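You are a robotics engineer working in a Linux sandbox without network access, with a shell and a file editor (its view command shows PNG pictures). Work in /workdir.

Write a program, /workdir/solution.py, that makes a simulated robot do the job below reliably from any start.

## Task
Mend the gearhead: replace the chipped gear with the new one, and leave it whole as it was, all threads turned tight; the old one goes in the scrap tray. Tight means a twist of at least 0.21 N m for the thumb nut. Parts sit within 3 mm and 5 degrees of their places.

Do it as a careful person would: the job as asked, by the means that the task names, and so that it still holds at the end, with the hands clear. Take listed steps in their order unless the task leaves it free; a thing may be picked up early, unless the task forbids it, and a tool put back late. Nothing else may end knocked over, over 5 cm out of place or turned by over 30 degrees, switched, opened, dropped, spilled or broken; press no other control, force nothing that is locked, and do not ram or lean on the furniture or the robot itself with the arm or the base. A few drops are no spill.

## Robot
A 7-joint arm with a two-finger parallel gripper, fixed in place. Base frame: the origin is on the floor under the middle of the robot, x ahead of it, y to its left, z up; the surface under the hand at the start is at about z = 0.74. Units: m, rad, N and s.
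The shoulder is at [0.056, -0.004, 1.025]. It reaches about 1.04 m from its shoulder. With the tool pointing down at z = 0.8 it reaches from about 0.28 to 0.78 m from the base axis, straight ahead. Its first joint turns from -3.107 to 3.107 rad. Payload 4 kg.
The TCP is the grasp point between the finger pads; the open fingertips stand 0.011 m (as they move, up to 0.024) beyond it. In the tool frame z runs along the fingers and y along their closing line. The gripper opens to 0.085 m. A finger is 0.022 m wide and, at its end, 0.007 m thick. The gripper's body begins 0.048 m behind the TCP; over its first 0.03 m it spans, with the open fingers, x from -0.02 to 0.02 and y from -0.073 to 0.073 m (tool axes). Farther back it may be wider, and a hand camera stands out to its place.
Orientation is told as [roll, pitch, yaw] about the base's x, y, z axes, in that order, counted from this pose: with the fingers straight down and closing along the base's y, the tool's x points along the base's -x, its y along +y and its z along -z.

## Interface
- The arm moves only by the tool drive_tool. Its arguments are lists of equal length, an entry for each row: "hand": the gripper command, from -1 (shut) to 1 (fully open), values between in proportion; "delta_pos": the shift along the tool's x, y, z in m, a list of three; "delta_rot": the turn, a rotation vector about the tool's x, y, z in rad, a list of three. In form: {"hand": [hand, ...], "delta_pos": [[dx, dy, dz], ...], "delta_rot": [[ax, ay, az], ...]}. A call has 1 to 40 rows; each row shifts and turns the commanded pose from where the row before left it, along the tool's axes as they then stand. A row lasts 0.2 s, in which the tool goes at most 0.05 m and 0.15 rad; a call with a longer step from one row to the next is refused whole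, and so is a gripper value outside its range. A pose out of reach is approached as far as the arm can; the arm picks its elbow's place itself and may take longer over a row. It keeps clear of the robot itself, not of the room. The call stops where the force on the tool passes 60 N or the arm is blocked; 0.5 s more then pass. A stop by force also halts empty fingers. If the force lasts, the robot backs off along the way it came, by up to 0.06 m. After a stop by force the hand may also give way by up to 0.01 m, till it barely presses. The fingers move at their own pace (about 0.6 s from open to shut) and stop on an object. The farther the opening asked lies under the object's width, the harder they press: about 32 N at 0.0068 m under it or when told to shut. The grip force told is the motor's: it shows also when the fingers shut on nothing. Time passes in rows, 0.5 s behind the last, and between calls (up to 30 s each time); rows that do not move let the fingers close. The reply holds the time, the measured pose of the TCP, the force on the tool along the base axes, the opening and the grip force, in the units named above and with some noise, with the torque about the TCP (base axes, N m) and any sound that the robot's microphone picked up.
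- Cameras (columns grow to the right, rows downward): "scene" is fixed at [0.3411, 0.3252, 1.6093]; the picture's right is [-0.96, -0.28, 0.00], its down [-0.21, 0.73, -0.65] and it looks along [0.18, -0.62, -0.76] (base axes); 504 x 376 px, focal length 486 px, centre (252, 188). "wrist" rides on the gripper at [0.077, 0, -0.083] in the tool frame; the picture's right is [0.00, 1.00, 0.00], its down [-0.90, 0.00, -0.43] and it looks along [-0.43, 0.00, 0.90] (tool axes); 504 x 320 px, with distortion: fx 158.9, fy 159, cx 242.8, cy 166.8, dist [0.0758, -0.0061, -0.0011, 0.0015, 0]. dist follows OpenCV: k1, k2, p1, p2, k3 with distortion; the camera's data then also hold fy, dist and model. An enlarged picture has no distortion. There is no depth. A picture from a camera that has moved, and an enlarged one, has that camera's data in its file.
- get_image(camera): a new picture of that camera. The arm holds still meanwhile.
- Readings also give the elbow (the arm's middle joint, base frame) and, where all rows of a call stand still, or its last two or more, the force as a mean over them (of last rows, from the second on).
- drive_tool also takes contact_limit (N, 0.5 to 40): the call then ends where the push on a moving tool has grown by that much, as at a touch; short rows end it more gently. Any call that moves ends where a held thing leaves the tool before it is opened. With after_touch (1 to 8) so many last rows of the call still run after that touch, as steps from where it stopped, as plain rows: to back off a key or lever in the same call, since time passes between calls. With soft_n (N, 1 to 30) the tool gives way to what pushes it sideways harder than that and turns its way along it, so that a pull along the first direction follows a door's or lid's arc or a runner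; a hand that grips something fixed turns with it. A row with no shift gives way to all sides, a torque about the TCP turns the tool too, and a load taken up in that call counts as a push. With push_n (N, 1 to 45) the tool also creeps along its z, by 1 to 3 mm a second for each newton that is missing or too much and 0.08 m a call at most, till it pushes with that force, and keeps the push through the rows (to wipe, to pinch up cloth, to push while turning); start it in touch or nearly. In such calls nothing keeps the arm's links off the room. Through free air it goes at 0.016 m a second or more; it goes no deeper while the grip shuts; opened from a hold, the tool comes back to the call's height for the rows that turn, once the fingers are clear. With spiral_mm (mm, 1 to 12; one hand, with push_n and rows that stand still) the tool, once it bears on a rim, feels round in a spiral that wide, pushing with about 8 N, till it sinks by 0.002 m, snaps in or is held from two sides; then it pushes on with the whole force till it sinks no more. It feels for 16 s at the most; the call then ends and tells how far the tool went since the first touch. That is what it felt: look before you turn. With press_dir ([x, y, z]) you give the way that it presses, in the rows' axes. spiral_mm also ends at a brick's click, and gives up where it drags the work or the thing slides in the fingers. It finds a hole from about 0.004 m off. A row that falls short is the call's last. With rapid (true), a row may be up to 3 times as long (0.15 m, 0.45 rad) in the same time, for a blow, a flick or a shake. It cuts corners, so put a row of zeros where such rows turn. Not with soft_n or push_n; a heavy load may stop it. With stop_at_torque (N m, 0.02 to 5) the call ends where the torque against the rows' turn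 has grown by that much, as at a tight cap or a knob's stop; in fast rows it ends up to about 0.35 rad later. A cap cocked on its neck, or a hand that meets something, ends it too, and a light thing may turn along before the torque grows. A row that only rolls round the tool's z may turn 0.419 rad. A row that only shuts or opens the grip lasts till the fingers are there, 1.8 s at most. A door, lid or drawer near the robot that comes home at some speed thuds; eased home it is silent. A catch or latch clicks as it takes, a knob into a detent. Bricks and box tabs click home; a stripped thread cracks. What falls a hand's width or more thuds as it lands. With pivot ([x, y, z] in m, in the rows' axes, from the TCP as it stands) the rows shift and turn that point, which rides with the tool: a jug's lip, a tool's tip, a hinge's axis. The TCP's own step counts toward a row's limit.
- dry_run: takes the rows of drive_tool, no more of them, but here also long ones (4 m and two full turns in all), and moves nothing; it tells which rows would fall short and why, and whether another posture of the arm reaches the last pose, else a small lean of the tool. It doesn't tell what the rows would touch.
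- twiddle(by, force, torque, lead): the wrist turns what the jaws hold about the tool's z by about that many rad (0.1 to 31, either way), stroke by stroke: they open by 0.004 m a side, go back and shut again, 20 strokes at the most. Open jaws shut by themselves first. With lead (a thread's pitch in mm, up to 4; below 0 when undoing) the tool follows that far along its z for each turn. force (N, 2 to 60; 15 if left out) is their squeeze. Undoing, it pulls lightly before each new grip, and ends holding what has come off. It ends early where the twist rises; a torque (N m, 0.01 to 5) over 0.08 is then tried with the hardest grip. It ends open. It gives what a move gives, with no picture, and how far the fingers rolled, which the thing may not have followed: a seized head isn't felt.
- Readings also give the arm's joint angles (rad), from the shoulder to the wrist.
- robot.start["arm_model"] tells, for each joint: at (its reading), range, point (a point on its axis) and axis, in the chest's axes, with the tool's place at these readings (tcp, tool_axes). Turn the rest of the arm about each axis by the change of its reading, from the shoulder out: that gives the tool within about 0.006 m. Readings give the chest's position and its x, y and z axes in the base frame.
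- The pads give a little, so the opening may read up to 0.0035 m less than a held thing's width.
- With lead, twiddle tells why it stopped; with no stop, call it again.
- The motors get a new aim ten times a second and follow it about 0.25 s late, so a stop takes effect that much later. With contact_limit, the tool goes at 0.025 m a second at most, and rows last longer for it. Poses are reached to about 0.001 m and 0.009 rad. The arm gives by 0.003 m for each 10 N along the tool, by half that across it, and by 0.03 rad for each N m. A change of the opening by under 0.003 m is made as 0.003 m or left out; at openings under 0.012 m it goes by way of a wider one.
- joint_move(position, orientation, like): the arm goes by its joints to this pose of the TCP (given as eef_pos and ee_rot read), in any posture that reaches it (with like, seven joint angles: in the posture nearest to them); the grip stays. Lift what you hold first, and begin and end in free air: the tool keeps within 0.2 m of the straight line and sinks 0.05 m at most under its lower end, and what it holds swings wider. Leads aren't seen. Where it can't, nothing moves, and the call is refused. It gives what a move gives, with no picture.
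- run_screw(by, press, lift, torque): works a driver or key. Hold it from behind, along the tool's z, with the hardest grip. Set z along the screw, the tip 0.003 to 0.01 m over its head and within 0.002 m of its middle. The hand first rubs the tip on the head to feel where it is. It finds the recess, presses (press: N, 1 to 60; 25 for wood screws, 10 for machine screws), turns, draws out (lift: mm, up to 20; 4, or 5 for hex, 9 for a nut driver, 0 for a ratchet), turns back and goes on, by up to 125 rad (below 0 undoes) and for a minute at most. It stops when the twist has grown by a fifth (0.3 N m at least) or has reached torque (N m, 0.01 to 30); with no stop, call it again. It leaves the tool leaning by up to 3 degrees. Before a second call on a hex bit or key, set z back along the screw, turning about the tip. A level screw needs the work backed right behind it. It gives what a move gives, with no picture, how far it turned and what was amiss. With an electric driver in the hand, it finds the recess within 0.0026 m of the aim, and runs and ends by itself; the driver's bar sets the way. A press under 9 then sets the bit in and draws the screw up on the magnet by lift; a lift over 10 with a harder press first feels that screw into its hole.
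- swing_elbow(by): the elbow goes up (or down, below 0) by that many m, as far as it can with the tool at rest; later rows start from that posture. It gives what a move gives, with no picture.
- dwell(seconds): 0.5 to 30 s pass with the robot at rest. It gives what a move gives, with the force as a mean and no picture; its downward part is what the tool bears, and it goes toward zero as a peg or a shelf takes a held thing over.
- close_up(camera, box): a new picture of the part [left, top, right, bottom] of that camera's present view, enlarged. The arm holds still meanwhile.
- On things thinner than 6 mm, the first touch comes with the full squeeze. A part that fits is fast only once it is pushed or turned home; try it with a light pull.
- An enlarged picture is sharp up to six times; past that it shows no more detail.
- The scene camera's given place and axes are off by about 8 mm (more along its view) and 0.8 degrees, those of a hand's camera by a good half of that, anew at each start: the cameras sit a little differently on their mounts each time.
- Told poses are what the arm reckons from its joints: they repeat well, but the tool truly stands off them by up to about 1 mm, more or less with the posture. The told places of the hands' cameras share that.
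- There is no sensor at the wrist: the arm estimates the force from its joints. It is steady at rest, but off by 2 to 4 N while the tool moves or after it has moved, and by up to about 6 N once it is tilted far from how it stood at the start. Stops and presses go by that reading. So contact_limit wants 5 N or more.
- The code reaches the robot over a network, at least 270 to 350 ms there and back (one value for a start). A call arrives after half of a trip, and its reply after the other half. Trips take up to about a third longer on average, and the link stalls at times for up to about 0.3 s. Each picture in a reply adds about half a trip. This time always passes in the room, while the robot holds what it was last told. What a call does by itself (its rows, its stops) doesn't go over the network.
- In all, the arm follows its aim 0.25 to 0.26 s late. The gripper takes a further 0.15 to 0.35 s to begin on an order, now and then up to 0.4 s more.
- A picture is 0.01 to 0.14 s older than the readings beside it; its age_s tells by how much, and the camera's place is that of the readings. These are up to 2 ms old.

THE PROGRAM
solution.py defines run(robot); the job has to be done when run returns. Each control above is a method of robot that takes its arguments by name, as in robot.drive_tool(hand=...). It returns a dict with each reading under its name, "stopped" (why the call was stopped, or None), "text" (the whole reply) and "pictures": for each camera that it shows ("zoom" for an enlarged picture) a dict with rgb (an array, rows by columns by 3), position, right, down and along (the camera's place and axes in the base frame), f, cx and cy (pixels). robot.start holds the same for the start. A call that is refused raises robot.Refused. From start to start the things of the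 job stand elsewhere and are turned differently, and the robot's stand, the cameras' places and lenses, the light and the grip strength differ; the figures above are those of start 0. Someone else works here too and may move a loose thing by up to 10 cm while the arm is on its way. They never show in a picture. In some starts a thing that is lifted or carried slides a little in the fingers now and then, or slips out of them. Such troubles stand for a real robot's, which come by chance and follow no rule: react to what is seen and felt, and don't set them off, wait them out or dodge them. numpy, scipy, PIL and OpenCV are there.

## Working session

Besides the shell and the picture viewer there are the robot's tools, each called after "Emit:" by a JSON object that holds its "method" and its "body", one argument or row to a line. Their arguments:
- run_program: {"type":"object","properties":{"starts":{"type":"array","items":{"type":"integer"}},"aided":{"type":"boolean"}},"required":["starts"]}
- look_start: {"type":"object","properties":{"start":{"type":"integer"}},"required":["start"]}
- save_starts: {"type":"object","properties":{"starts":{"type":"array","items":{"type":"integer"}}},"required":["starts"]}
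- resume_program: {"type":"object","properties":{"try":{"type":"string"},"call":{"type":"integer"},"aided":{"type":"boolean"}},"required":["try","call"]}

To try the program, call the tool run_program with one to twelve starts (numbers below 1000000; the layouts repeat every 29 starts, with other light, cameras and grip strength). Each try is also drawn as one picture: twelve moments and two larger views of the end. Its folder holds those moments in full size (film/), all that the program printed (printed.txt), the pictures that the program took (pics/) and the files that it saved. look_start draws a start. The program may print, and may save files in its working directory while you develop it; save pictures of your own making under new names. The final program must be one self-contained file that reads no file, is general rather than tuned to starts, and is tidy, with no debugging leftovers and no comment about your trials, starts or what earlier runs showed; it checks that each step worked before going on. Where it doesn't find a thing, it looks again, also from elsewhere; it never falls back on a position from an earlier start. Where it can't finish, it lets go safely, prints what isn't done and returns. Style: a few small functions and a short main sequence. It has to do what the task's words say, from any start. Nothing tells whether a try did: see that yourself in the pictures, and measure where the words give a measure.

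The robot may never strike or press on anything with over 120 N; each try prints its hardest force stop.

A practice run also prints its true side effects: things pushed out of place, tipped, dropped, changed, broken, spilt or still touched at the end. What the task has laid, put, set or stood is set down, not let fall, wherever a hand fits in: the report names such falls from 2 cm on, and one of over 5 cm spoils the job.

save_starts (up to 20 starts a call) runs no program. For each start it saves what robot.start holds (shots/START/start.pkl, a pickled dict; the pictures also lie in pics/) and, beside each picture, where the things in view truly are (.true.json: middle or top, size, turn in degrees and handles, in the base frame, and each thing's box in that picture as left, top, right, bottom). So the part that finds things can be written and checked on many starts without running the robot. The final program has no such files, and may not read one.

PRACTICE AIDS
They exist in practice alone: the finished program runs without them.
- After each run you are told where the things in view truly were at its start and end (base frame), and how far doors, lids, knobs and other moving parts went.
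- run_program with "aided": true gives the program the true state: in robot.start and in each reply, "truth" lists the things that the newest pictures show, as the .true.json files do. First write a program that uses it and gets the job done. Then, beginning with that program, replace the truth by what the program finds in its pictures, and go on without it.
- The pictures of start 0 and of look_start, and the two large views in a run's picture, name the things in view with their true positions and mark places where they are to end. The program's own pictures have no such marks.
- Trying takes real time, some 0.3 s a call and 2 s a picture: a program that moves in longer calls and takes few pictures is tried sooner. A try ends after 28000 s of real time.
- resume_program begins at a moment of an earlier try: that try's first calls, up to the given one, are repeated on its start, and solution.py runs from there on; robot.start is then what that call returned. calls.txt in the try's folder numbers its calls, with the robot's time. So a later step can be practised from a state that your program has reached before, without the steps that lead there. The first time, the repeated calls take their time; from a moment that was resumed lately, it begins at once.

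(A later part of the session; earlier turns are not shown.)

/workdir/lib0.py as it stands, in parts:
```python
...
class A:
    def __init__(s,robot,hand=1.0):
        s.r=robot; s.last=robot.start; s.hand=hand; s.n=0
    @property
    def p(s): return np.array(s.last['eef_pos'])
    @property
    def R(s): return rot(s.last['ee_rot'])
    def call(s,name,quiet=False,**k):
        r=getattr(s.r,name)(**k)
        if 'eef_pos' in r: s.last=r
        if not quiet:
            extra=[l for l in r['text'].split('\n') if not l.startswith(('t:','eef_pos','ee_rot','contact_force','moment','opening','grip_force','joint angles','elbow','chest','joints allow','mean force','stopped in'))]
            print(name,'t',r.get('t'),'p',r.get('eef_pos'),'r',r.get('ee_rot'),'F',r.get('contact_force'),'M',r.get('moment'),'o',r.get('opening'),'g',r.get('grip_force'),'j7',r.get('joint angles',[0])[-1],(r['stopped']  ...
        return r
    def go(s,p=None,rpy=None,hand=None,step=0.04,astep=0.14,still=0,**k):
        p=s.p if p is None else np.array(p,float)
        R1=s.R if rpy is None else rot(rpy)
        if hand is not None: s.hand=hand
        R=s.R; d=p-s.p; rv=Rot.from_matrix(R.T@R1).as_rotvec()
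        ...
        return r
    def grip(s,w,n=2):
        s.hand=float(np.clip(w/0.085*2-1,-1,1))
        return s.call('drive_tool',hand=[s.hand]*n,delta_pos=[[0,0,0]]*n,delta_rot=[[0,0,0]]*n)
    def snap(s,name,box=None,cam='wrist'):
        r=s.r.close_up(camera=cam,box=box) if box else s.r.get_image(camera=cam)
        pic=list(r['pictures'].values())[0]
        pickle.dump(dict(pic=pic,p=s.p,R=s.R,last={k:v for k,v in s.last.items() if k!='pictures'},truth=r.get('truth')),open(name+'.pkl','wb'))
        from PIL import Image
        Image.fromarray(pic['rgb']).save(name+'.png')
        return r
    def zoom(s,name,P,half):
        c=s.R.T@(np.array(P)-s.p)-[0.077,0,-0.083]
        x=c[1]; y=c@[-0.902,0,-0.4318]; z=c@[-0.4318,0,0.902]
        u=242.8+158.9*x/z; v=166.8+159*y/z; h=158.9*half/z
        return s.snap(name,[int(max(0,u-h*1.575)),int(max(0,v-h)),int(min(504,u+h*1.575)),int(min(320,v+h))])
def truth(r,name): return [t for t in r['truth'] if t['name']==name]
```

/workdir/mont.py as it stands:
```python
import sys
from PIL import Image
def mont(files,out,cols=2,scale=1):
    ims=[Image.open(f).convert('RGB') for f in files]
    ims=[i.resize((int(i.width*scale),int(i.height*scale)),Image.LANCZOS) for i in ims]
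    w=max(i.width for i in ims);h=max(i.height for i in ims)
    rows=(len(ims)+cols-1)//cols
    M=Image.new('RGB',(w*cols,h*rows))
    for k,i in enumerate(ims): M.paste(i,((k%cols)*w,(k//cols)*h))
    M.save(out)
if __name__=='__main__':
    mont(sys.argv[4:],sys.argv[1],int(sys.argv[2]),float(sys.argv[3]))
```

View /workdir/tmp/a.png

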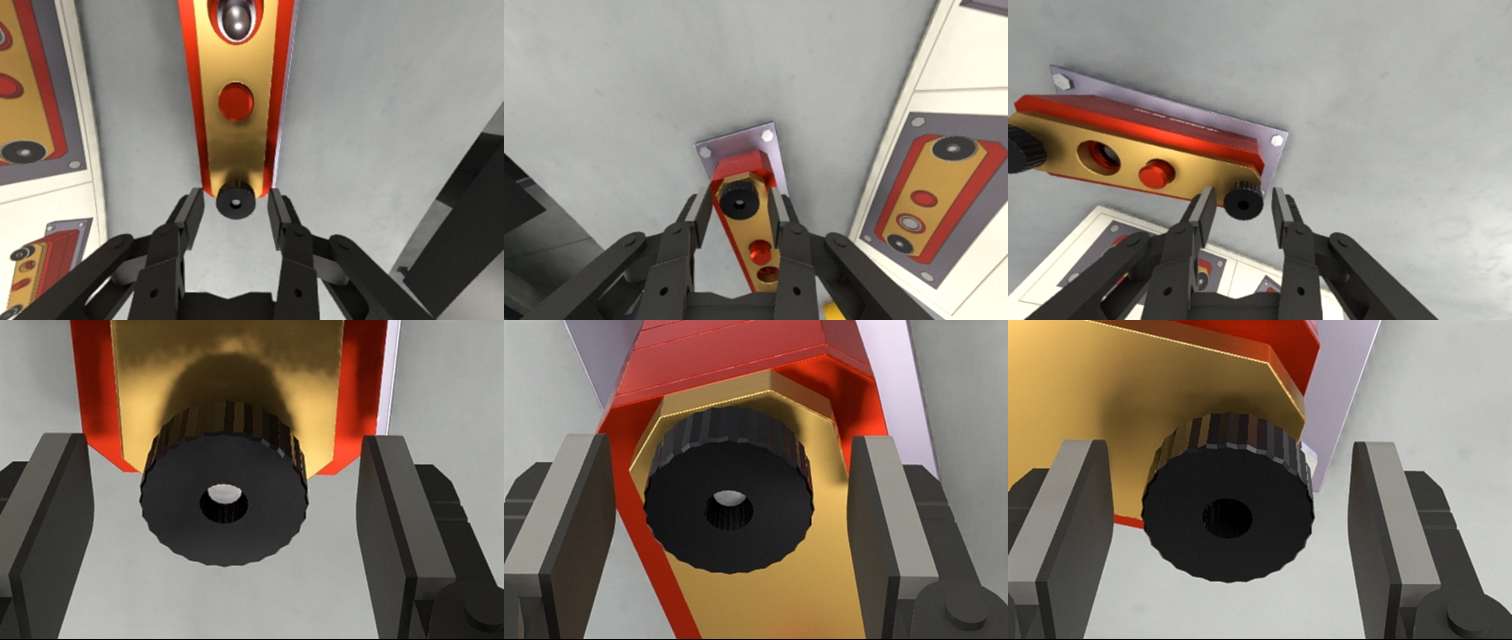

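```bash
cd /workdir; python3 - <<'E'
s=open('lib0.py').read()
s=s.replace("    def grip(s,w,n=2):","""    @property
    def yaw(s):
        p=s.p; y=s.last['ee_rot'][2]; g=s.last['joint angles'][6]+np.arctan2(p[1],p[0]-0.056)+np.pi
        return y+2*np.pi*np.round((g-y)/(2*np.pi))
    def turn(s,yaw):
        d=yaw-s.yaw; n=int(np.ceil(abs(d)/0.4))
        return s.call('drive_tool',hand=[s.hand]*n,delta_pos=[[0,0,0]]*n,delta_rot=[[0,0,-d/n]]*n)
    def grip(s,w,n=2):""")
s=s.replace("        return s.snap(name,[int(max(0,u-h","        if not(0<u<504 and 0<v<320): return\n        return s.snap(name,[int(max(0,u-h")
open('lib0.py','w').write(s)
E
cat > s3.py <<'E'
Y=[0,0,np.pi/2]
def undo(a):
    for i in range(5):
        r=a.call('twiddle',by=-31.0,force=30,lead=-1.25)
        print([ (t['centre'],t['yaw']) for t in truth(r,'thumb nut')])
        if r['grip_force']>3: break
    a.hand=-1
def run(robot):
    a=A(robot)
    undo(a)
    a.snap('w0');a.zoom('z0',a.p-[0,0,0.02],0.03)
    a.go(a.p+[0,0,0.04]); a.turn(np.pi/2)
    a.go([0.45,-0.05,0.89],Y)
    a.snap('w1');a.zoom('z1',[0.53,-0.104,0.82],0.02)
    a.go([0.45,-0.0,0.78],Y)
    a.go([0.45,-0.0,0.75],Y,step=0.002,contact_limit=6)
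    a.grip(0.05)
    a.go([0.45,-0.0,0.88],Y)
    a.go([0.53,-0.256,0.88],Y)
    a.go([0.53,-0.256,0.838],Y,still=3)
    undo(a)
    a.snap('w2');a.zoom('z2',a.p-[0,0,0.02],0.03)
    a.go(a.p+[0,0,0.04]); a.turn(np.pi/2)
    a.go([0.45,0.06,0.89],Y)
    a.go([0.45,0.06,0.78],Y)
    a.go([0.45,0.06,0.75],Y,step=0.002,contact_limit=6)
    a.grip(0.06)
    a.go([0.45,0.06,0.88],Y)
    a.go([0.53,-0.18,0.88],Y)
    a.snap('w3');a.zoom('z3',[0.53,-0.104,0.82],0.02);a.zoom('z4',[0.53,-0.256,0.82],0.02)
    a.go([0.53,-0.18,0.825],Y,still=2)
    a.grip(0.0)
    a.snap('w4')
    a.go([0.53,-0.18,0.87],Y,step=0.005)
    a.snap('w5')
    a.go([0.36,-0.18,0.87],Y)
    a.go([0.36,-0.18,0.78],Y)
    a.go([0.36,-0.18,0.75],Y,step=0.002,contact_limit=6)
    a.grip(0.085)
    a.go([0.36,-0.18,0.88],Y)
    a.snap('w6')
    a.go([0.53,-0.18,0.88],Y)
    a.snap('w7');a.zoom('z5',[0.53,-0.104,0.82],0.02);a.zoom('z6',[0.53,-0.256,0.82],0.02)
    a.go([0.53,-0.18,0.800],Y,still=2)
    a.grip(0.0)
    a.snap('w8')
    a.go([0.53,-0.18,0.87],Y,step=0.005)
    a.snap('w9')
    a.go([0.435,-0.18,0.87],Y)
    a.go([0.435,-0.18,0.785],Y)
    a.go([0.435,-0.18,0.75],Y,step=0.002,contact_limit=6)
    a.grip(0.085)
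    a.go([0.435,-0.18,0.88],Y)
    a.go([0.53,-0.15,0.86],Y)
    r=a.snap('w10');a.zoom('z7',[0.53,-0.18,0.78],0.04)
    for t in r['truth']: print(t)
E
cat lib0.py s3.py > solution.py
```

```text
(no output)
```

Emit:
{"method": "resume_program", "body": {
  "try": "004_start0",
  "call": 23,
  "aided": true
}}

```text
start 0: the program ran to its end; ended at 681 s after 61 calls; force stops 0; side effects: none; picture: runs/006_start0/film.png
truly, at the start (base frame, m): dressing wheel middle [0.53, -0.215, 0.778], turned -80.0 degrees; new gear middle [0.409, -0.471, 0.751], turned 71.0 degrees; gear cover middle [0.53, -0.18, 0.798], turned -90.0 degrees; guide plate middle [0.53, -0.18, 0.806], turned -90.0 degrees; thumb nut middle [0.53, -0.104, 0.819], turned -90.0 degrees; thumb nut middle [0.53, -0.256, 0.819], turned -90.0 degrees; scrap tray top [0.661, -0.479, 0.744], turned -66.0 degrees
truly, at the end (base frame, m): drive pinion middle [0.53, -0.138, 0.767], turned -75.0 degrees; dressing wheel middle [0.53, -0.215, 0.778], turned -80.0 degrees; spacer bush middle [0.53, -0.173, 0.79], turned -90.0 degrees; gear cover middle [0.435, -0.179, 0.764], turned -90.0 degrees; guide plate middle [0.36, -0.181, 0.744], turned -90.0 degrees; thumb nut middle [0.45, 0.0, 0.748], turned 90.0 degrees; thumb nut middle [0.359, -0.256, 0.757], turned 171.0 degrees; chipped gear middle [0.529, -0.173, 0.773], turned -90.0 degrees; leaflet middle [0.79, -0.102, 0.873], turned -105.0 degrees
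0.03] o 0.062 g 32.1 j7 -0.562  []
drive_tool t 669.5 p [0.4345, -0.1805, 0.8696] r [-0.003, -0.002, 1.573] F [0.5, 1.2, -6.1] M [-0.16, 0.17, -0.13] o 0.062 g 31.7 j7 -0.396  []
drive_tool t 670.9 p [0.4355, -0.181, 0.7845] r [-0.002, 0.007, 1.572] F [0.6, 0.5, -4.7] M [0.0, 0.16, 0.02] o 0.062 g 31.8 j7 -0.267  []
drive_tool t 674.3 p [0.4353, -0.1797, 0.7657] r [0.002, -0.002, 1.572] F [-1.4, 0.1, -5.2] M [-0.13, -0.18, 0.04] o 0.062 g 31.3 j7 -0.227 stopped in row 13: the force on the tool changed by as much  []
drive_tool t 676.2 p [0.4355, -0.1796, 0.7658] r [0.002, -0.002, 1.572] F [-1.2, 0.2, -1.8] M [-0.06, -0.16, -0.02] o 0.0853 g 0.2 j7 -0.227  []
drive_tool t 677.7 p [0.4352, -0.1787, 0.8802] r [0.0, 0.004, 1.574] F [0.3, 0.0, -1.6] M [-0.01, 0.05, 0.01] o 0.0853 g 0.1 j7 -0.424  []
drive_tool t 679.9 p [0.5291, -0.1525, 0.8605] r [-0.002, 0.0, 1.567] F [1.0, 0.4, -2.6] M [-0.07, 0.17, -0.02] o 0.0853 g 0.0 j7 -0.599  []
{'name': 'drive pinion', 'centre': [0.53, -0.138, 0.767], 'size': [0.034, 0.034, 0.01], 'yaw': -75.0, 'tilt': 0, 'foot_top_z': [0.762, 0.772]}
{'name': 'dressing wheel', 'centre': [0.53, -0.215, 0.778], 'size': [0.05, 0.049, 0.032], 'yaw': -80.0, 'tilt': 0, 'foot_top_z': [0.762, 0.794]}
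{'name': 'new gear', 'centre': [0.409, -0.471, 0.751], 'size': [0.044, 0.044, 0.022], 'yaw': 71.0, 'tilt': 0, 'foot_top_z': [0.74, 0.762]}
{'name': 'spacer bush', 'centre': [0.53, -0.173, 0.79], 'size': [0.018, 0.017, 0.012], 'yaw': -90.0, 'tilt': 0, 'foot_top_z': [0.784, 0.796]}
{'name': 'gear cover', 'centre': [0.435, -0.179, 0.764], 'size': [0.176, 0.062, 0.049], 'yaw': -90.0, 'tilt': 0, 'foot_top_z': [0.74, 0.789]}
{'name': 'guide plate', 'centre': [0.36, -0.181, 0.744], 'size': [0.176, 0.042, 0.009], 'yaw': -90.0, 'tilt': 0, 'foot_top_z': [0.74, 0.749]}
{'name': 'thumb nut', 'centre': [0.45, 0.0, 0.748], 'size': [0.031, 0.029, 0.016], 'yaw': 90.0, 'tilt': 0, 'foot_top_z': [0.74, 0.756]}
{'name': 'thumb nut', 'centre': [0.359, -0.256, 0.757], 'size': [0.031, 0.029, 0.016], 'yaw': 171.0, 'tilt': 0, 'foot_top_z': [0.749, 0.765]}
{'name': 'chipped gear', 'centre': [0.529, -0.173, 0.773], 'size': [0.044, 0.039, 0.022], 'yaw': -90.0, 'tilt': 0, 'foot_top_z': [0.762, 0.784]}
{'name': 'leaflet', 'centre': [0.79, -0.102, 0.873], 'size': [0.42, 0.193, 0.265], 'yaw': -105.0, 'tilt': 0, 'foot_top_z': [0.74, 1.005]}
{'name': 'scrap tray', 'centre': [0.661, -0.479, 0.757], 'size': [0.13, 0.1, 0.035], 'yaw': -66.0, 'tilt': 0, 'foot_top_z': [0.74, 0.775]}
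```

```bash
cd /workdir; D=$(ls -d runs/* | tail -1); echo $D; cd $D; grep -E "twiddle|^\[|stopped| g [1-9]" printed.txt | cut -c1-220 | head -40; python3 ../../mont.py ../../tmp/a.png 4 0.9 z0.png z1.png w3.png z3.png z4.png w4.png w5.png w6.png w7.png z5.png z6.png w8.png w9.png w10.png z7.png
```

```text
runs/006_start0
twiddle t 209.4 p [0.53, -0.1043, 0.8451] r [0.002, -0.005, 0.234] F [0.8, -0.2, -0.8] M [0.06, 0.16, -0.07] o 0.0444 g 0.2 j7 2.964  ['fingers rolled: -12.566', 'strokes: 5']
[([0.53, -0.104, 0.825], 13.0), ([0.53, -0.256, 0.819], -90.0)]
twiddle t 245.4 p [0.5302, -0.1045, 0.851] r [0.005, -0.002, 0.228] F [1.7, -0.2, -1.4] M [0.05, 0.38, -0.1] o 0.0293 g 31.4 j7 2.941 it has come off its thread and is still held ['fingers rolled: -6.283', 'strokes: 3', 
[([0.53, -0.104, 0.831], 13.0), ([0.53, -0.256, 0.819], -90.0)]
drive_tool t 247.8 p [0.5302, -0.105, 0.8911] r [0.007, -0.002, 0.231] F [1.3, -0.8, -2.1] M [0.19, 0.26, -0.02] o 0.0293 g 31.6 j7 2.965  []
drive_tool t 252.7 p [0.5307, -0.1042, 0.8916] r [-0.004, -0.005, 1.572] F [0.1, 0.7, -0.3] M [-0.11, 0.06, -0.04] o 0.0293 g 31.8 j7 -0.567  []
drive_tool t 254.2 p [0.4489, -0.0509, 0.8902] r [0.002, -0.002, 1.569] F [1.8, 1.5, -1.2] M [-0.22, 0.32, -0.14] o 0.0293 g 31.9 j7 -0.536  []
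drive_tool t 257.1 p [0.45, 0.0006, 0.7796] r [0.002, -0.002, 1.569] F [2.0, 0.4, -1.9] M [0.0, 0.36, -0.13] o 0.0293 g 31.8 j7 -0.48  []
drive_tool t 259.7 p [0.4506, 0.0001, 0.7679] r [0.003, -0.002, 1.567] F [1.3, 0.7, -0.2] M [-0.23, 0.24, -0.06] o 0.0293 g 31.9 j7 -0.463 stopped in row 9: the force on the tool changed by as much a []
twiddle t 330.1 p [0.5296, -0.2564, 0.8431] r [0.007, -0.01, -0.18] F [0.8, 0.3, -0.6] M [0.04, 0.03, -0.12] o 0.0444 g 0.1 j7 3.011  ['fingers rolled: -13.963', 'strokes: 5']
[([0.45, 0.0, 0.748], 90.0)]
twiddle t 399.9 p [0.53, -0.2566, 0.8452] r [0.011, 0.005, -0.18] F [1.2, -0.2, -1.7] M [-0.04, 0.11, -0.13] o 0.0444 g 0.0 j7 3.002  ['fingers rolled: -12.566', 'strokes: 5']
[([0.45, 0.0, 0.748], 90.0)]
twiddle t 471.4 p [0.5296, -0.2561, 0.8489] r [-0.002, 0.007, -0.187] F [-0.7, 0.9, -0.5] M [-0.06, -0.08, -0.1] o 0.0444 g 0.1 j7 2.946  ['fingers rolled: -12.566', 'strokes: 5']
[([0.45, 0.0, 0.748], 90.0)]
twiddle t 549.9 p [0.5299, -0.256, 0.8513] r [0.003, -0.007, -2.049] F [0.9, 0.6, -0.8] M [-0.09, 0.16, -0.05] o 0.0444 g 0.0 j7 1.368  ['fingers rolled: -7.487', 'strokes: 8']
[([0.45, 0.0, 0.748], 90.0)]
twiddle t 615.8 p [0.5299, -0.2559, 0.8527] r [0.012, -0.019, -2.061] F [0.6, 0.2, -0.3] M [-0.03, 0.09, -0.02] o 0.0444 g 0.2 j7 1.337  ['fingers rolled: -6.266', 'strokes: 8']
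[([0.45, 0.0, 0.748], 90.0)]
drive_tool t 618.7 p [0.5299, -0.2555, 0.8923] r [0.014, -0.019, -2.061] F [0.1, 1.0, -0.4] M [-0.07, 0.06, 0.0] o 0.0 g 24.9 j7 1.356  []
drive_tool t 621.8 p [0.5296, -0.2559, 0.8931] r [-0.002, 0.021, 1.569] F [0.9, -0.5, -1.3] M [0.14, 0.1, -0.08] o 0.0 g 25.3 j7 -0.499  []
drive_tool t 624.6 p [0.4491, 0.0608, 0.8896] r [0.0, 0.005, 1.571] F [2.2, 0.0, -1.8] M [0.02, 0.38, 0.05] o 0.0 g 24.9 j7 -0.976  []
drive_tool t 626.0 p [0.4504, 0.0599, 0.7791] r [0.005, 0.0, 1.569] F [0.8, 1.0, 0.5] M [-0.25, 0.08, 0.01] o 0.0 g 24.5 j7 -0.773  []
drive_tool t 629.2 p [0.4504, 0.0597, 0.7639] r [-0.005, -0.002, 1.571] F [-0.4, 0.9, 0.2] M [-0.09, -0.03, -0.13] o 0.0 g 25.0 j7 -0.73 stopped in row 12: the force on the tool changed by as much  []
drive_tool t 640.5 p [0.53, -0.1795, 0.8255] r [0.004, 0.002, 1.573] F [0.2, 1.3, -0.5] M [-0.13, 0.05, -0.12] o 0.042 g 31.9 j7 -0.529  []
drive_tool t 643.8 p [0.5304, -0.1811, 0.87] r [0.002, 0.0, 1.573] F [0.5, 1.0, -4.2] M [-0.18, 0.08, 0.0] o 0.042 g 31.3 j7 -0.565  []
drive_tool t 646.3 p [0.3597, -0.1791, 0.8691] r [-0.007, -0.003, 1.573] F [0.7, 0.6, -4.0] M [-0.04, 0.2, -0.04] o 0.042 g 31.6 j7 -0.272  []
drive_tool t 648.1 p [0.3595, -0.1803, 0.7791] r [0.005, 0.002, 1.567] F [1.3, 0.7, -2.9] M [0.02, 0.28, -0.02] o 0.042 g 32.1 j7 -0.049  []
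drive_tool t 651.1 p [0.36, -0.1802, 0.7639] r [-0.002, 0.009, 1.567] F [1.5, -0.6, -1.8] M [0.19, 0.27, -0.06] o 0.042 g 31.3 j7 0.003 stopped in row 11: the force on the tool changed by as much  []
drive_tool t 662.9 p [0.5296, -0.1804, 0.7999] r [0.002, -0.002, 1.564] F [-0.5, 0.7, -1.7] M [-0.16, 0.07, 0.05] o 0.062 g 31.6 j7 -0.504  []
drive_tool t 667.5 p [0.5295, -0.1802, 0.8702] r [-0.002, -0.002, 1.573] F [0.7, -0.5, -4.7] M [0.11, 0.08, 0.03] o 0.062 g 32.1 j7 -0.562  []
drive_tool t 669.5 p [0.4345, -0.1805, 0.8696] r [-0.003, -0.002, 1.573] F [0.5, 1.2, -6.1] M [-0.16, 0.17, -0.13] o 0.062 g 31.7 j7 -0.396  []
drive_tool t 670.9 p [0.4355, -0.181, 0.7845] r [-0.002, 0.007, 1.572] F [0.6, 0.5, -4.7] M [0.0, 0.16, 0.02] o 0.062 g 31.8 j7 -0.267  []
drive_tool t 674.3 p [0.4353, -0.1797, 0.7657] r [0.002, -0.002, 1.572] F [-1.4, 0.1, -5.2] M [-0.13, -0.18, 0.04] o 0.062 g 31.3 j7 -0.227 stopped in row 13: the force on the tool changed by as much  []
```

View /workdir/tmp/a.png

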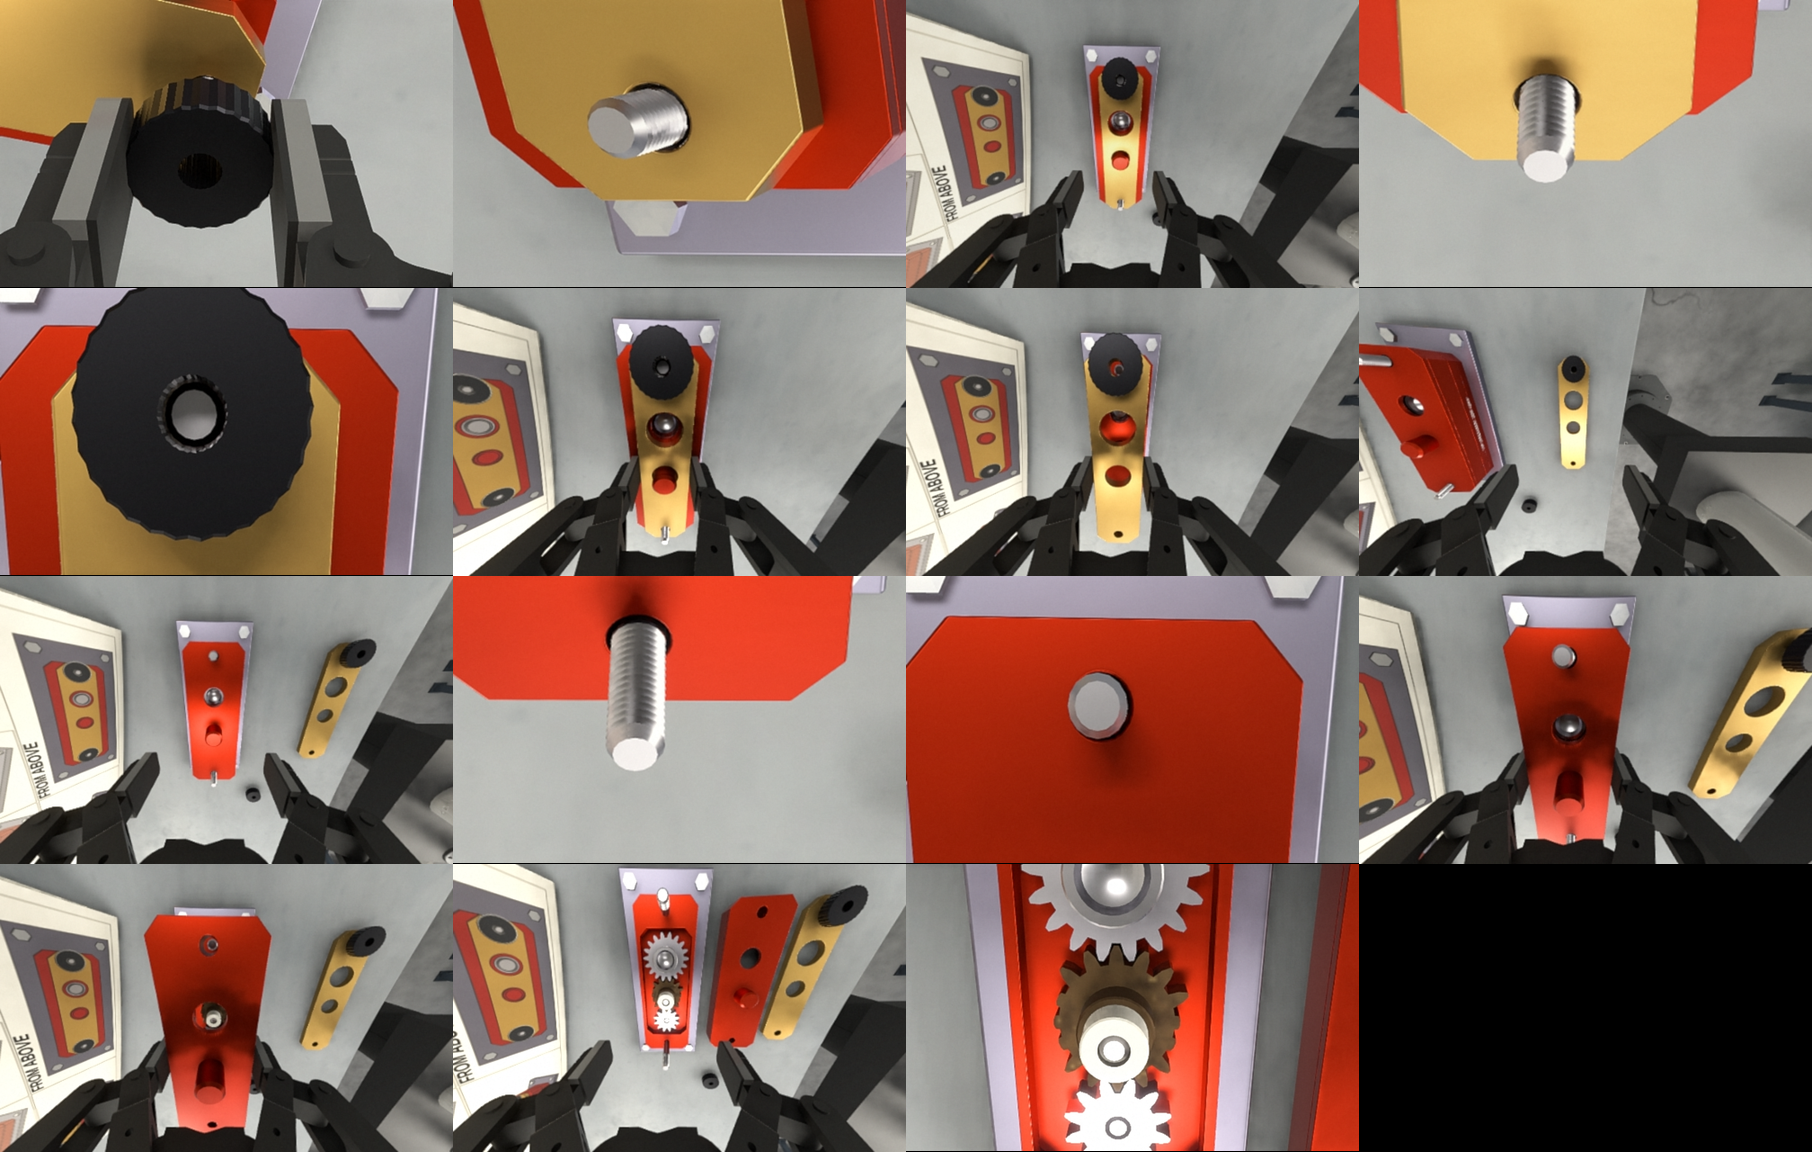

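```bash
cd /workdir; cat > rect0.py <<'E'
import json,pickle,numpy as np,cv2
def proj(pic,P):
    d=P-pic['position']; z=d@pic['along']; x=d@pic['right']/z; y=d@pic['down']/z
    if 'dist' in pic:
        k1,k2,p1,p2,_=pic['dist']; r2=x*x+y*y; s=1+k1*r2+k2*r2*r2
        bad=r2>6
        x,y=x*s+2*p1*x*y+p2*(r2+2*x*x), y*s+p1*(r2+2*y*y)+2*p2*x*y
        x[bad]=99
    x[z<0]=99
    return (pic['f']*x+pic['cx']).astype('f4'),(pic.get('fy',pic['f'])*y+pic['cy']).astype('f4')
out=[]
for s in range(15):
    st=pickle.load(open(f'shots/{s}/start.pkl','rb'))
    T=json.load(open(f'shots/{s}/pics/000_scene.true.json'))['things']
    c=[t for t in T if t['name']=='gear cover'][0]; a=np.radians(c['yaw']); C=np.array(c['centre'])
    X,Y=np.meshgrid(np.arange(-0.65,0.65,0.003),np.arange(0.5,-0.4,-0.003))
    P=np.stack([C[0]+X*np.cos(a)-Y*np.sin(a),C[1]+X*np.sin(a)+Y*np.cos(a),0*X+0.74],-1)
    pic=st['pictures']['scene']
    im=cv2.remap(pic['rgb'],*proj(pic,P),cv2.INTER_LINEAR)
    r=np.hypot(P[...,0]-0.06,P[...,1]); im[abs(r-0.72)<0.002]=(0,255,0); im[abs(r-0.25)<0.002]=(0,255,0)
    im[(abs((X+0.05)%0.1-0.05)<0.002)&(abs((Y+0.05)%0.1-0.05)<0.002)]=(0,0,255)
    cv2.putText(im,str(s),(5,20),0,0.7,(255,0,255),2)
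    out.append(im)
out.append(0*im)
cv2.imwrite('tmp/a.png',np.vstack([np.hstack(out[i:i+4]) for i in range(0,16,4)])[...,::-1])
E
python3 rect0.py
```

```text
(no output)
```

View /workdir/tmp/a.png

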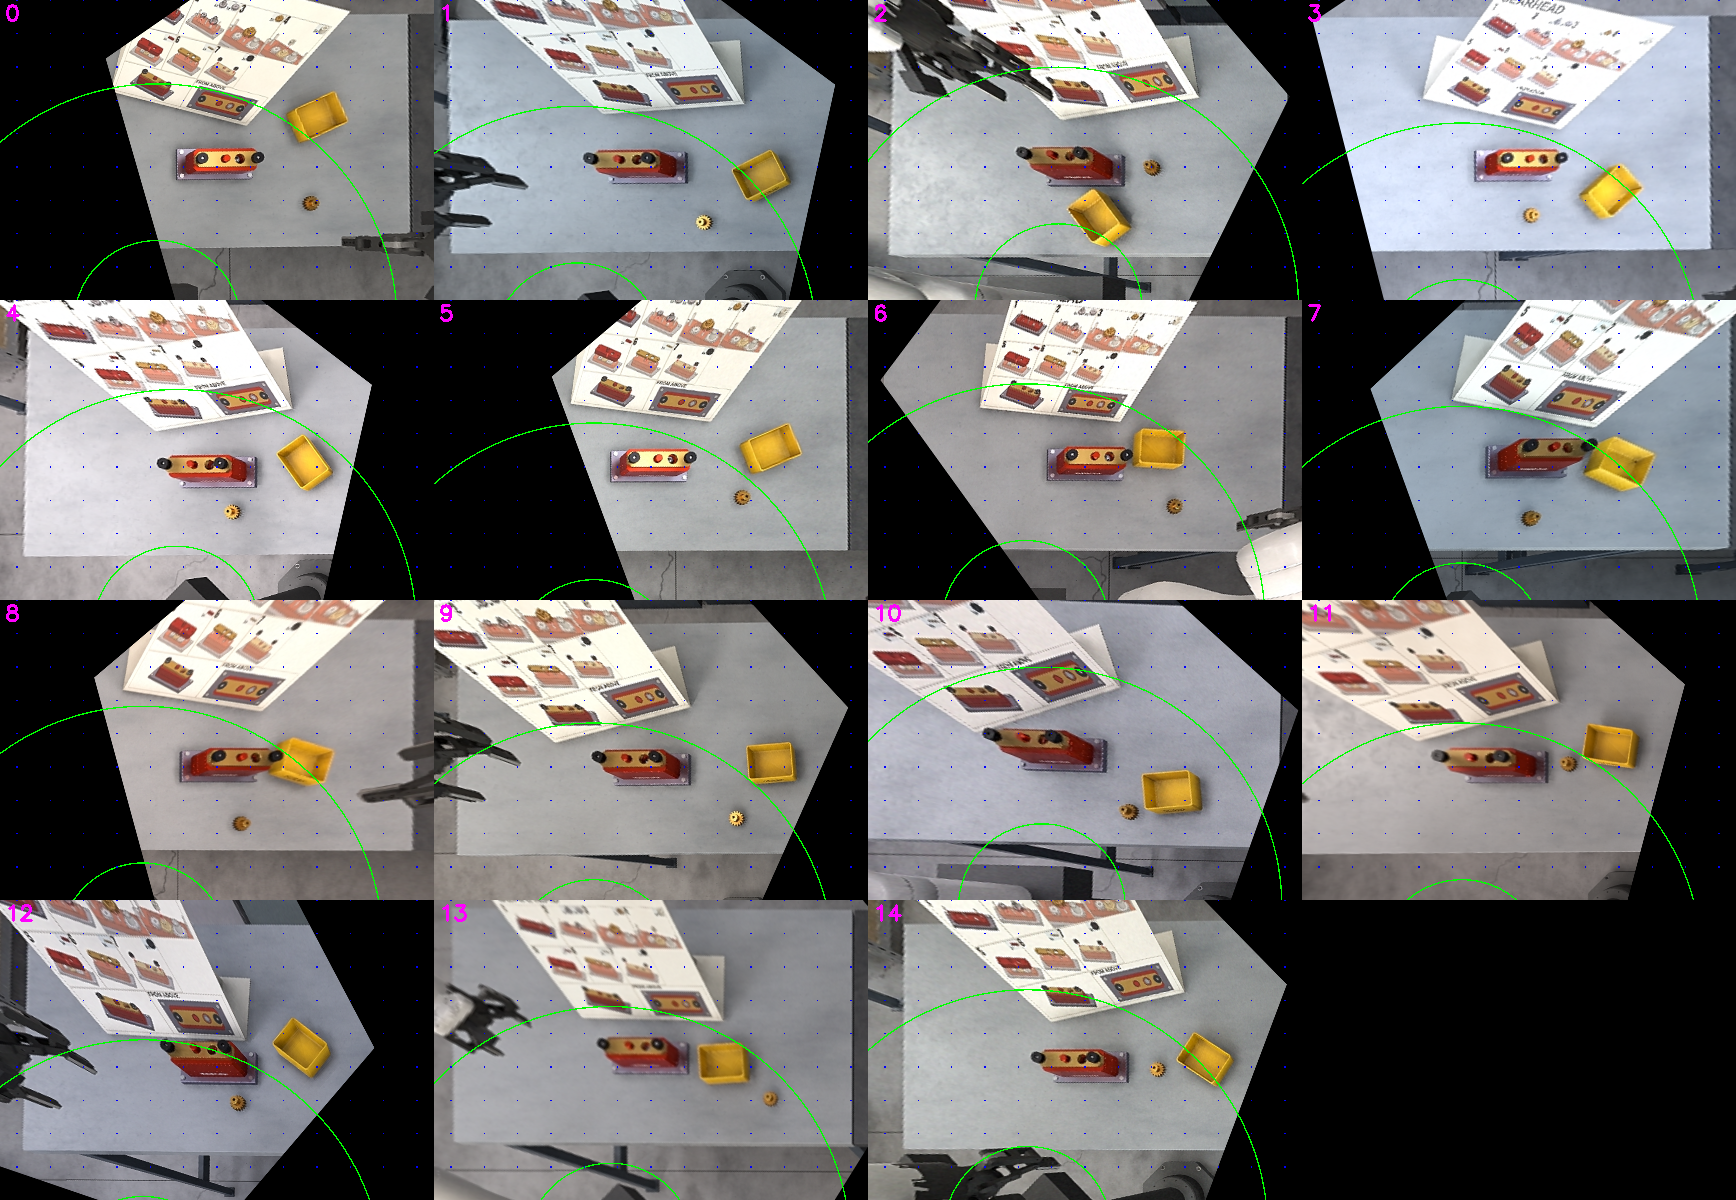

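```bash
cd /workdir; cat > aided.py <<'E'
import numpy as np, pickle
from scipy.spatial.transform import Rotation as Rot
R0=np.diag([-1.,1,-1]); PI=np.pi
def Rz(a): return Rot.from_euler('z',a).as_matrix()
def tip(w): return 0.0107+0.05715*(np.sqrt(1-((w/2-0.0054)/0.05715)**2)-0.76)
class A:
    def __init__(s,robot):
        s.r=robot; s.last=robot.start; s.hand=1.0; s.n=0; s.truth=robot.start['truth']
    @property
    def p(s): return np.array(s.last['eef_pos'])
    @property
    def R(s): return Rot.from_euler('xyz',s.last['ee_rot']).as_matrix()@R0
    @property
    def yaw(s):
        p=s.p; y=s.last['ee_rot'][2]; g=s.last['joint angles'][6]+np.arctan2(p[1],p[0]-0.056)+PI
        return y+2*PI*np.round((g-y)/(2*PI))
    def call(s,name,**k):
        r=getattr(s.r,name)(**k)
        if 'eef_pos' in r: s.last=r
        extra=[l for l in r['text'].split('\n') if not l.startswith(('t:','eef_pos','ee_rot','contact_force','moment','opening','grip_force','joint angles','elbow','chest','joints allow','mean force','stopped'))]
        print(' ',name[:5],r.get('t'),r.get('eef_pos'),r.get('ee_rot'),'F',r.get('contact_force'),'M',r.get('moment'),'o',r.get('opening'),'g',r.get('grip_force'),'j7',r.get('joint angles',[0])[-1],(r['stopped'] or '')[:90],extra or '')
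        return r
    def rows(s,dp,dr,hand=None,**k):
        hand=hand or [s.hand]*len(dp)
        for i in range(0,len(dp),40):
            r=s.call('drive_tool',hand=hand[i:i+40],delta_pos=dp[i:i+40],delta_rot=dr[i:i+40],**k)
            if r['stopped']: break
        return r
    def go(s,p,yaw=None,lean=np.zeros(3),step=0.04,still=0,**k):
        y0=s.yaw; yaw=y0 if yaw is None else yaw
        R=s.R; l0=Rot.from_matrix(R@R0@Rz(-y0)).as_rotvec(); d=np.array(p)-s.p
        n=max(1,int(np.ceil(max(np.linalg.norm(d)/step,(abs(yaw-y0)+np.linalg.norm(lean-l0))/0.14))))
        dp=[];dr=[]
        for i in range(1,n+1):
            R1=Rot.from_rotvec(l0+(lean-l0)*i/n).as_matrix()@Rz(y0+(yaw-y0)*i/n)@R0
            dp.append((R.T@d/n).tolist()); dr.append(Rot.from_matrix(R.T@R1).as_rotvec().tolist()); R=R1
        return s.rows(dp+[[0,0,0]]*still,dr+[[0,0,0]]*still,**k)
    def exact(s,p,yaw,**k):
        for i in range(3):
            s.go(p,yaw,**k)
            if np.linalg.norm((s.p-p)[:2])<0.0003: break
    def roll(s,d,**k):
        n=int(np.ceil(abs(d)/0.3))
        return s.rows([[0,0,0]]*n,[[0,0,-d/n]]*n,**k)
    def grip(s,w):
        s.hand=float(np.clip(w/0.085*2-1,-1,1))
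        return s.rows([[0,0,0]],[[0,0,0]])
    def snap(s,name,box=None,cam='wrist'):
        r=s.r.close_up(camera=cam,box=box) if box else s.r.get_image(camera=cam)
        pic=list(r['pictures'].values())[0]; s.n+=1; s.truth=r.get('truth') or []
        pickle.dump(dict(pic=pic,p=s.p,R=s.R,last={k:v for k,v in s.last.items() if k!='pictures'},truth=s.truth),open('%03d_%s.pkl'%(s.n,name),'wb'))
        print('snap',s.n,name)
        return r
    def zoom(s,name,P,half):
        c=s.R.T@(np.array(P)-s.p)-[0.077,0,-0.083]
        x=c[1]; y=c@[-0.902,0,-0.4318]; z=c@[-0.4318,0,0.902]
        u=242.8+158.9*x/z; v=166.8+159*y/z; h=158.9*half/z
        if not(0<u<504 and 0<v<320): return
        return s.snap(name,[int(max(0,u-h*1.575)),int(max(0,v-h)),int(min(504,u+h*1.575)),int(min(320,v+h))])
    def get(s,name,near=None):
        L=[t for t in s.truth if t['name']==name]
        if not L: return None
        if near is not None: L.sort(key=lambda t:np.linalg.norm(np.array(t.get('centre',t.get('top')))[:2]-near[:2]))
        t=L[0]; print('   truth',name,t.get('centre',t.get('top')),t['yaw'],t.get('tilt'))
        return np.array(t.get('centre',t.get('top'))),np.radians(t['yaw'])
# name: width, fingertip height over foot, height, view half, opening
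PART={'thumb nut':(0.03,0.003,0.016,0.03,0.048),'guide plate':(0.042,0.0015,0.009,0.11,0.062),'gear cover':(0.062,0.008,0.028,0.11,0.085),
 'spacer bush':(0.018,0.002,0.012,0.025,0.036),'chipped gear':(0.02,0.0135,0.022,0.035,0.036),'new gear':(0.02,0.0135,0.022,0.035,0.036)}
def run(robot):
    a=A(robot)
    C,g=a.get('gear cover'); g=np.round(g/(PI/4))*PI/4; W=g+PI
    gear=a.get('new gear')[0]; tray=a.get('scrap tray')[0]
    def L(x,y,z): return np.array([C[0],C[1],0])+Rz(g)@[x,y,0]+[0,0,z]
    def up(z): a.go([*a.p[:2],z])
    def hover(P,z,yaw): a.go([P[0],P[1],z],yaw)
    def tz(name,foot): return foot+PART[name][1]+tip(PART[name][0])
    def look(name,P,foot,tag):
        a.snap(tag+'_wide'); t=a.get(name,P)
        if t is None: return P,g
        a.zoom(tag,[*t[0][:2],foot+PART[name][2]],PART[name][3]); return t
    def pick(name,P,foot,clear,tag,yaw=None):
        a.hand=1.0; hover(P,max(a.p[2],0.87),W); hover(P,foot+PART[name][2]+0.06,W)
        P,y=look(name,P,foot,tag+'_before')
        a.grip(PART[name][4])
        yaw=W if yaw is None else y+PI+2*PI*np.round((W-y-PI)/(2*PI))
        a.exact(np.array([*P[:2],tz(name,foot)+0.025]),yaw)
        a.go([*P[:2],tz(name,foot)],yaw,step=0.005,contact_limit=10)
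        a.grip(0)
        a.go([*P[:2],tz(name,clear)],yaw,step=0.008)
        held(name,tag+'_held')
    def held(name,tag):
        P=a.p-[0,0,tz(name,0)-PART[name][2]]
        a.zoom(tag,P,PART[name][3]); return a.get(name,P)
    def park(name,P,tag):
        hover(P,a.p[2],W); hover(P,tz(name,0.752),W)
        held(name,tag+'_low')
        a.go([*P[:2],tz(name,0.735)],W,step=0.002,contact_limit=6)
        a.grip(PART[name][4]); a.hand=min(1,a.hand+0.2); up(0.74+PART[name][2]+0.06)
        look(name,P,0.74,tag+'_parked'); up(0.87)
    def insert(name,P,foot,top,tag,phase=False):
        hover(P,a.p[2],W); a.exact(np.array([*P[:2],tz(name,top+0.006)]),W)
        a.snap(tag+'_over_wide'); t=held(name,tag+'_over')
        Q=a.p.copy(); yaw=W
        if t is not None:
            if np.linalg.norm((P-t[0])[:2])>0.0012: Q[:2]+=(P-t[0])[:2]
            if phase: yaw=a.yaw+((g-t[1]+PI/16)%(PI/8)-PI/16)
        a.exact(Q,yaw)
        r=a.go([*Q[:2],tz(name,foot-0.003)],yaw,step=0.002,contact_limit=7)
        print('INSERT',name,'gap',a.p[2]-tz(name,foot))
        held(name,tag+'_in')
    def release(name,P,foot,tag):
        a.grip(PART[name][4]); up(foot+PART[name][2]+0.045); a.hand=1.0; up(foot+PART[name][2]+0.07)
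        look(name,P,foot,tag+'_done'); up(0.88)
    def pull():
        p=a.p; r=a.go(p+[0,0,0.007],step=0.001,contact_limit=7)
        if r['stopped']: a.go(p)
        return not r['stopped']
    S=4.2
    def unscrew(P,tag):
        y0=g+1.5*PI-S/2+0.1
        a.hand=1.0; hover(P,0.885,W); look('thumb nut',P,0.811,tag+'_on')
        a.grip(0.046); z=tz('thumb nut',0.811)
        a.exact(np.array([*P[:2],z+0.02]),y0); a.exact(np.array([*P[:2],z]),y0)
        for i in range(14):
            a.grip(0); a.roll(S)
            if i>=7:
                off=pull(); print('PULL',i+1,off)
                if off: break
            z+=S/2/PI*0.00125
            a.grip(0.042); a.roll(-S); a.go([*P[:2],z],y0)
        a.go([*P[:2],tz('thumb nut',0.835)],step=0.008); a.roll(W-a.yaw); held('thumb nut',tag+'_held')
    def screw(P,tag):
        y0=g+1.5*PI+S/2+0.1
        hover(P,a.p[2],y0); z=tz('thumb nut',0.831)
        a.exact(np.array([*P[:2],z]),y0); held('thumb nut',tag+'_over')
        a.go([*P[:2],tz('thumb nut',0.811)],y0,step=0.001,contact_limit=7)
        z=a.p[2]; print('NUT foot',z-tz('thumb nut',0))
        for i in range(6):
            a.go([*P[:2],z-0.0015]); a.roll(-S); print('stroke',i,'foot',a.p[2]-tz('thumb nut',0))
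            if i in(0,1,2): print('PULL',pull())
            z-=S/2/PI*0.00125
            a.grip(0.042); a.roll(S); a.go([*P[:2],z],y0); 
            held('thumb nut',tag+'_s%d'%i)
            a.grip(0)
        for i in range(3):
            r=a.call('twiddle',by=31,force=30,lead=1.25,torque=0.3); held('thumb nut',tag+'_t%d'%i)
            if r['stopped']: break
        a.hand=0.1; up(0.885); a.hand=1.0; a.roll(W-a.yaw); look('thumb nut',P,0.811,tag+'_done')
    # survey
    a.go(L(0,-0.2,1.05),g+PI/2); a.snap('survey')
    a.go(L(-0.25,-0.1,1.05),g+PI/2); a.snap('survey2')
    for i,(x,y,z,yaw,ln) in enumerate([(0,-0.01,0.90,g+PI/2,0),(0.0,-0.03,0.90,g+PI/2,0.4),(-0.01,0,0.88,W,0),(0,-0.02,0.88,W+PI/2,0),(0.01,0,0.88,W+PI,0),(0,-0.03,0.93,W,0)]):
        a.go(L(x,y,z),yaw,lean=Rz(g)@[ln,0,0]); a.zoom('cal',L(0,0,0.80),0.11 if i in(2,4,5) else 0.07)
    nA,nB=L(-0.076,0,0),L(0.076,0,0); sh=L(-0.007,0,0)
    sA,sB,sP,sC,sS=L(-0.15,-0.10,0),L(-0.16,0.0,0),L(-0.31,-0.13,0),L(-0.31,-0.02,0),L(-0.075,-0.095,0)
    unscrew(nA,'nutA'); park('thumb nut',sA,'nutA')
    unscrew(nB,'nutB'); park('thumb nut',sB,'nutB')
    pick('guide plate',C,0.802,0.835,'plate0',1); park('guide plate',sP,'plate')
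    pick('gear cover',C,0.774,0.835,'cover0',1); park('gear cover',sC,'cover')
    pick('spacer bush',sh,0.784,0.835,'spacer0'); park('spacer bush',sS,'spacer')
    pick('chipped gear',sh,0.762,0.835,'old0')
    d=tray[:2]-[0.056,0]; r=np.linalg.norm(d); u=np.array([*d/r,0]); ln=np.arcsin(max(0,(r-0.70)/0.33)); lean=np.cross(u,[0,0,1])*ln
    Rl=Rot.from_rotvec(lean).as_matrix(); off=Rl@[0,0,tz('chipped gear',0)]+[0,0,0.022*np.sin(ln)]
    a.go(np.array([*tray[:2],0.80])+off,W,lean=lean); a.snap('tray'); t=a.get('scrap tray')
    if t is not None: tray=t[0]
    a.go(np.array([*tray[:2],0.80])+off,W,lean=lean)
    a.go(np.array([*tray[:2],0.738])+off,W,lean=lean,step=0.003,contact_limit=6)
    a.grip(0.04); a.go(np.array([*tray[:2],0.82])+off,W,lean=lean); a.snap('tray_done'); a.get('chipped gear')
    a.hand=1.0; a.go(L(-0.007,0,0.87),W); a.zoom('empty',L(0,0,0.78),0.11); a.zoom('empty',L(-0.007,0,0.78),0.05)
    a.go(L(-0.007,-0.03,0.87),W-PI/2); a.zoom('empty',L(0,0,0.78),0.07); a.go(L(-0.007,0,0.87),W)
    pick('new gear',gear,0.74,0.835,'new'); insert('new gear',sh,0.762,0.80,'new',True); release('new gear',sh,0.762,'new')
    pick('spacer bush',sS,0.74,0.835,'spacer1'); insert('spacer bush',sh,0.784,0.80,'spacer'); release('spacer bush',sh,0.784,'spacer')
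    pick('gear cover',sC,0.74,0.835,'cover1',1); insert('gear cover',C,0.774,0.826,'cover'); release('gear cover',C,0.774,'cover')
    pick('guide plate',sP,0.74,0.835,'plate1',1); insert('guide plate',C,0.802,0.826,'plate'); release('guide plate',C,0.802,'plate')
    pick('thumb nut',sB,0.74,0.835,'nutB1'); screw(nB,'nutB')
    pick('thumb nut',sA,0.74,0.835,'nutA1'); screw(nA,'nutA')
    a.go(L(0,-0.03,0.95),W); a.snap('end')
E
cp aided.py solution.py
```

```text
(no output)
```

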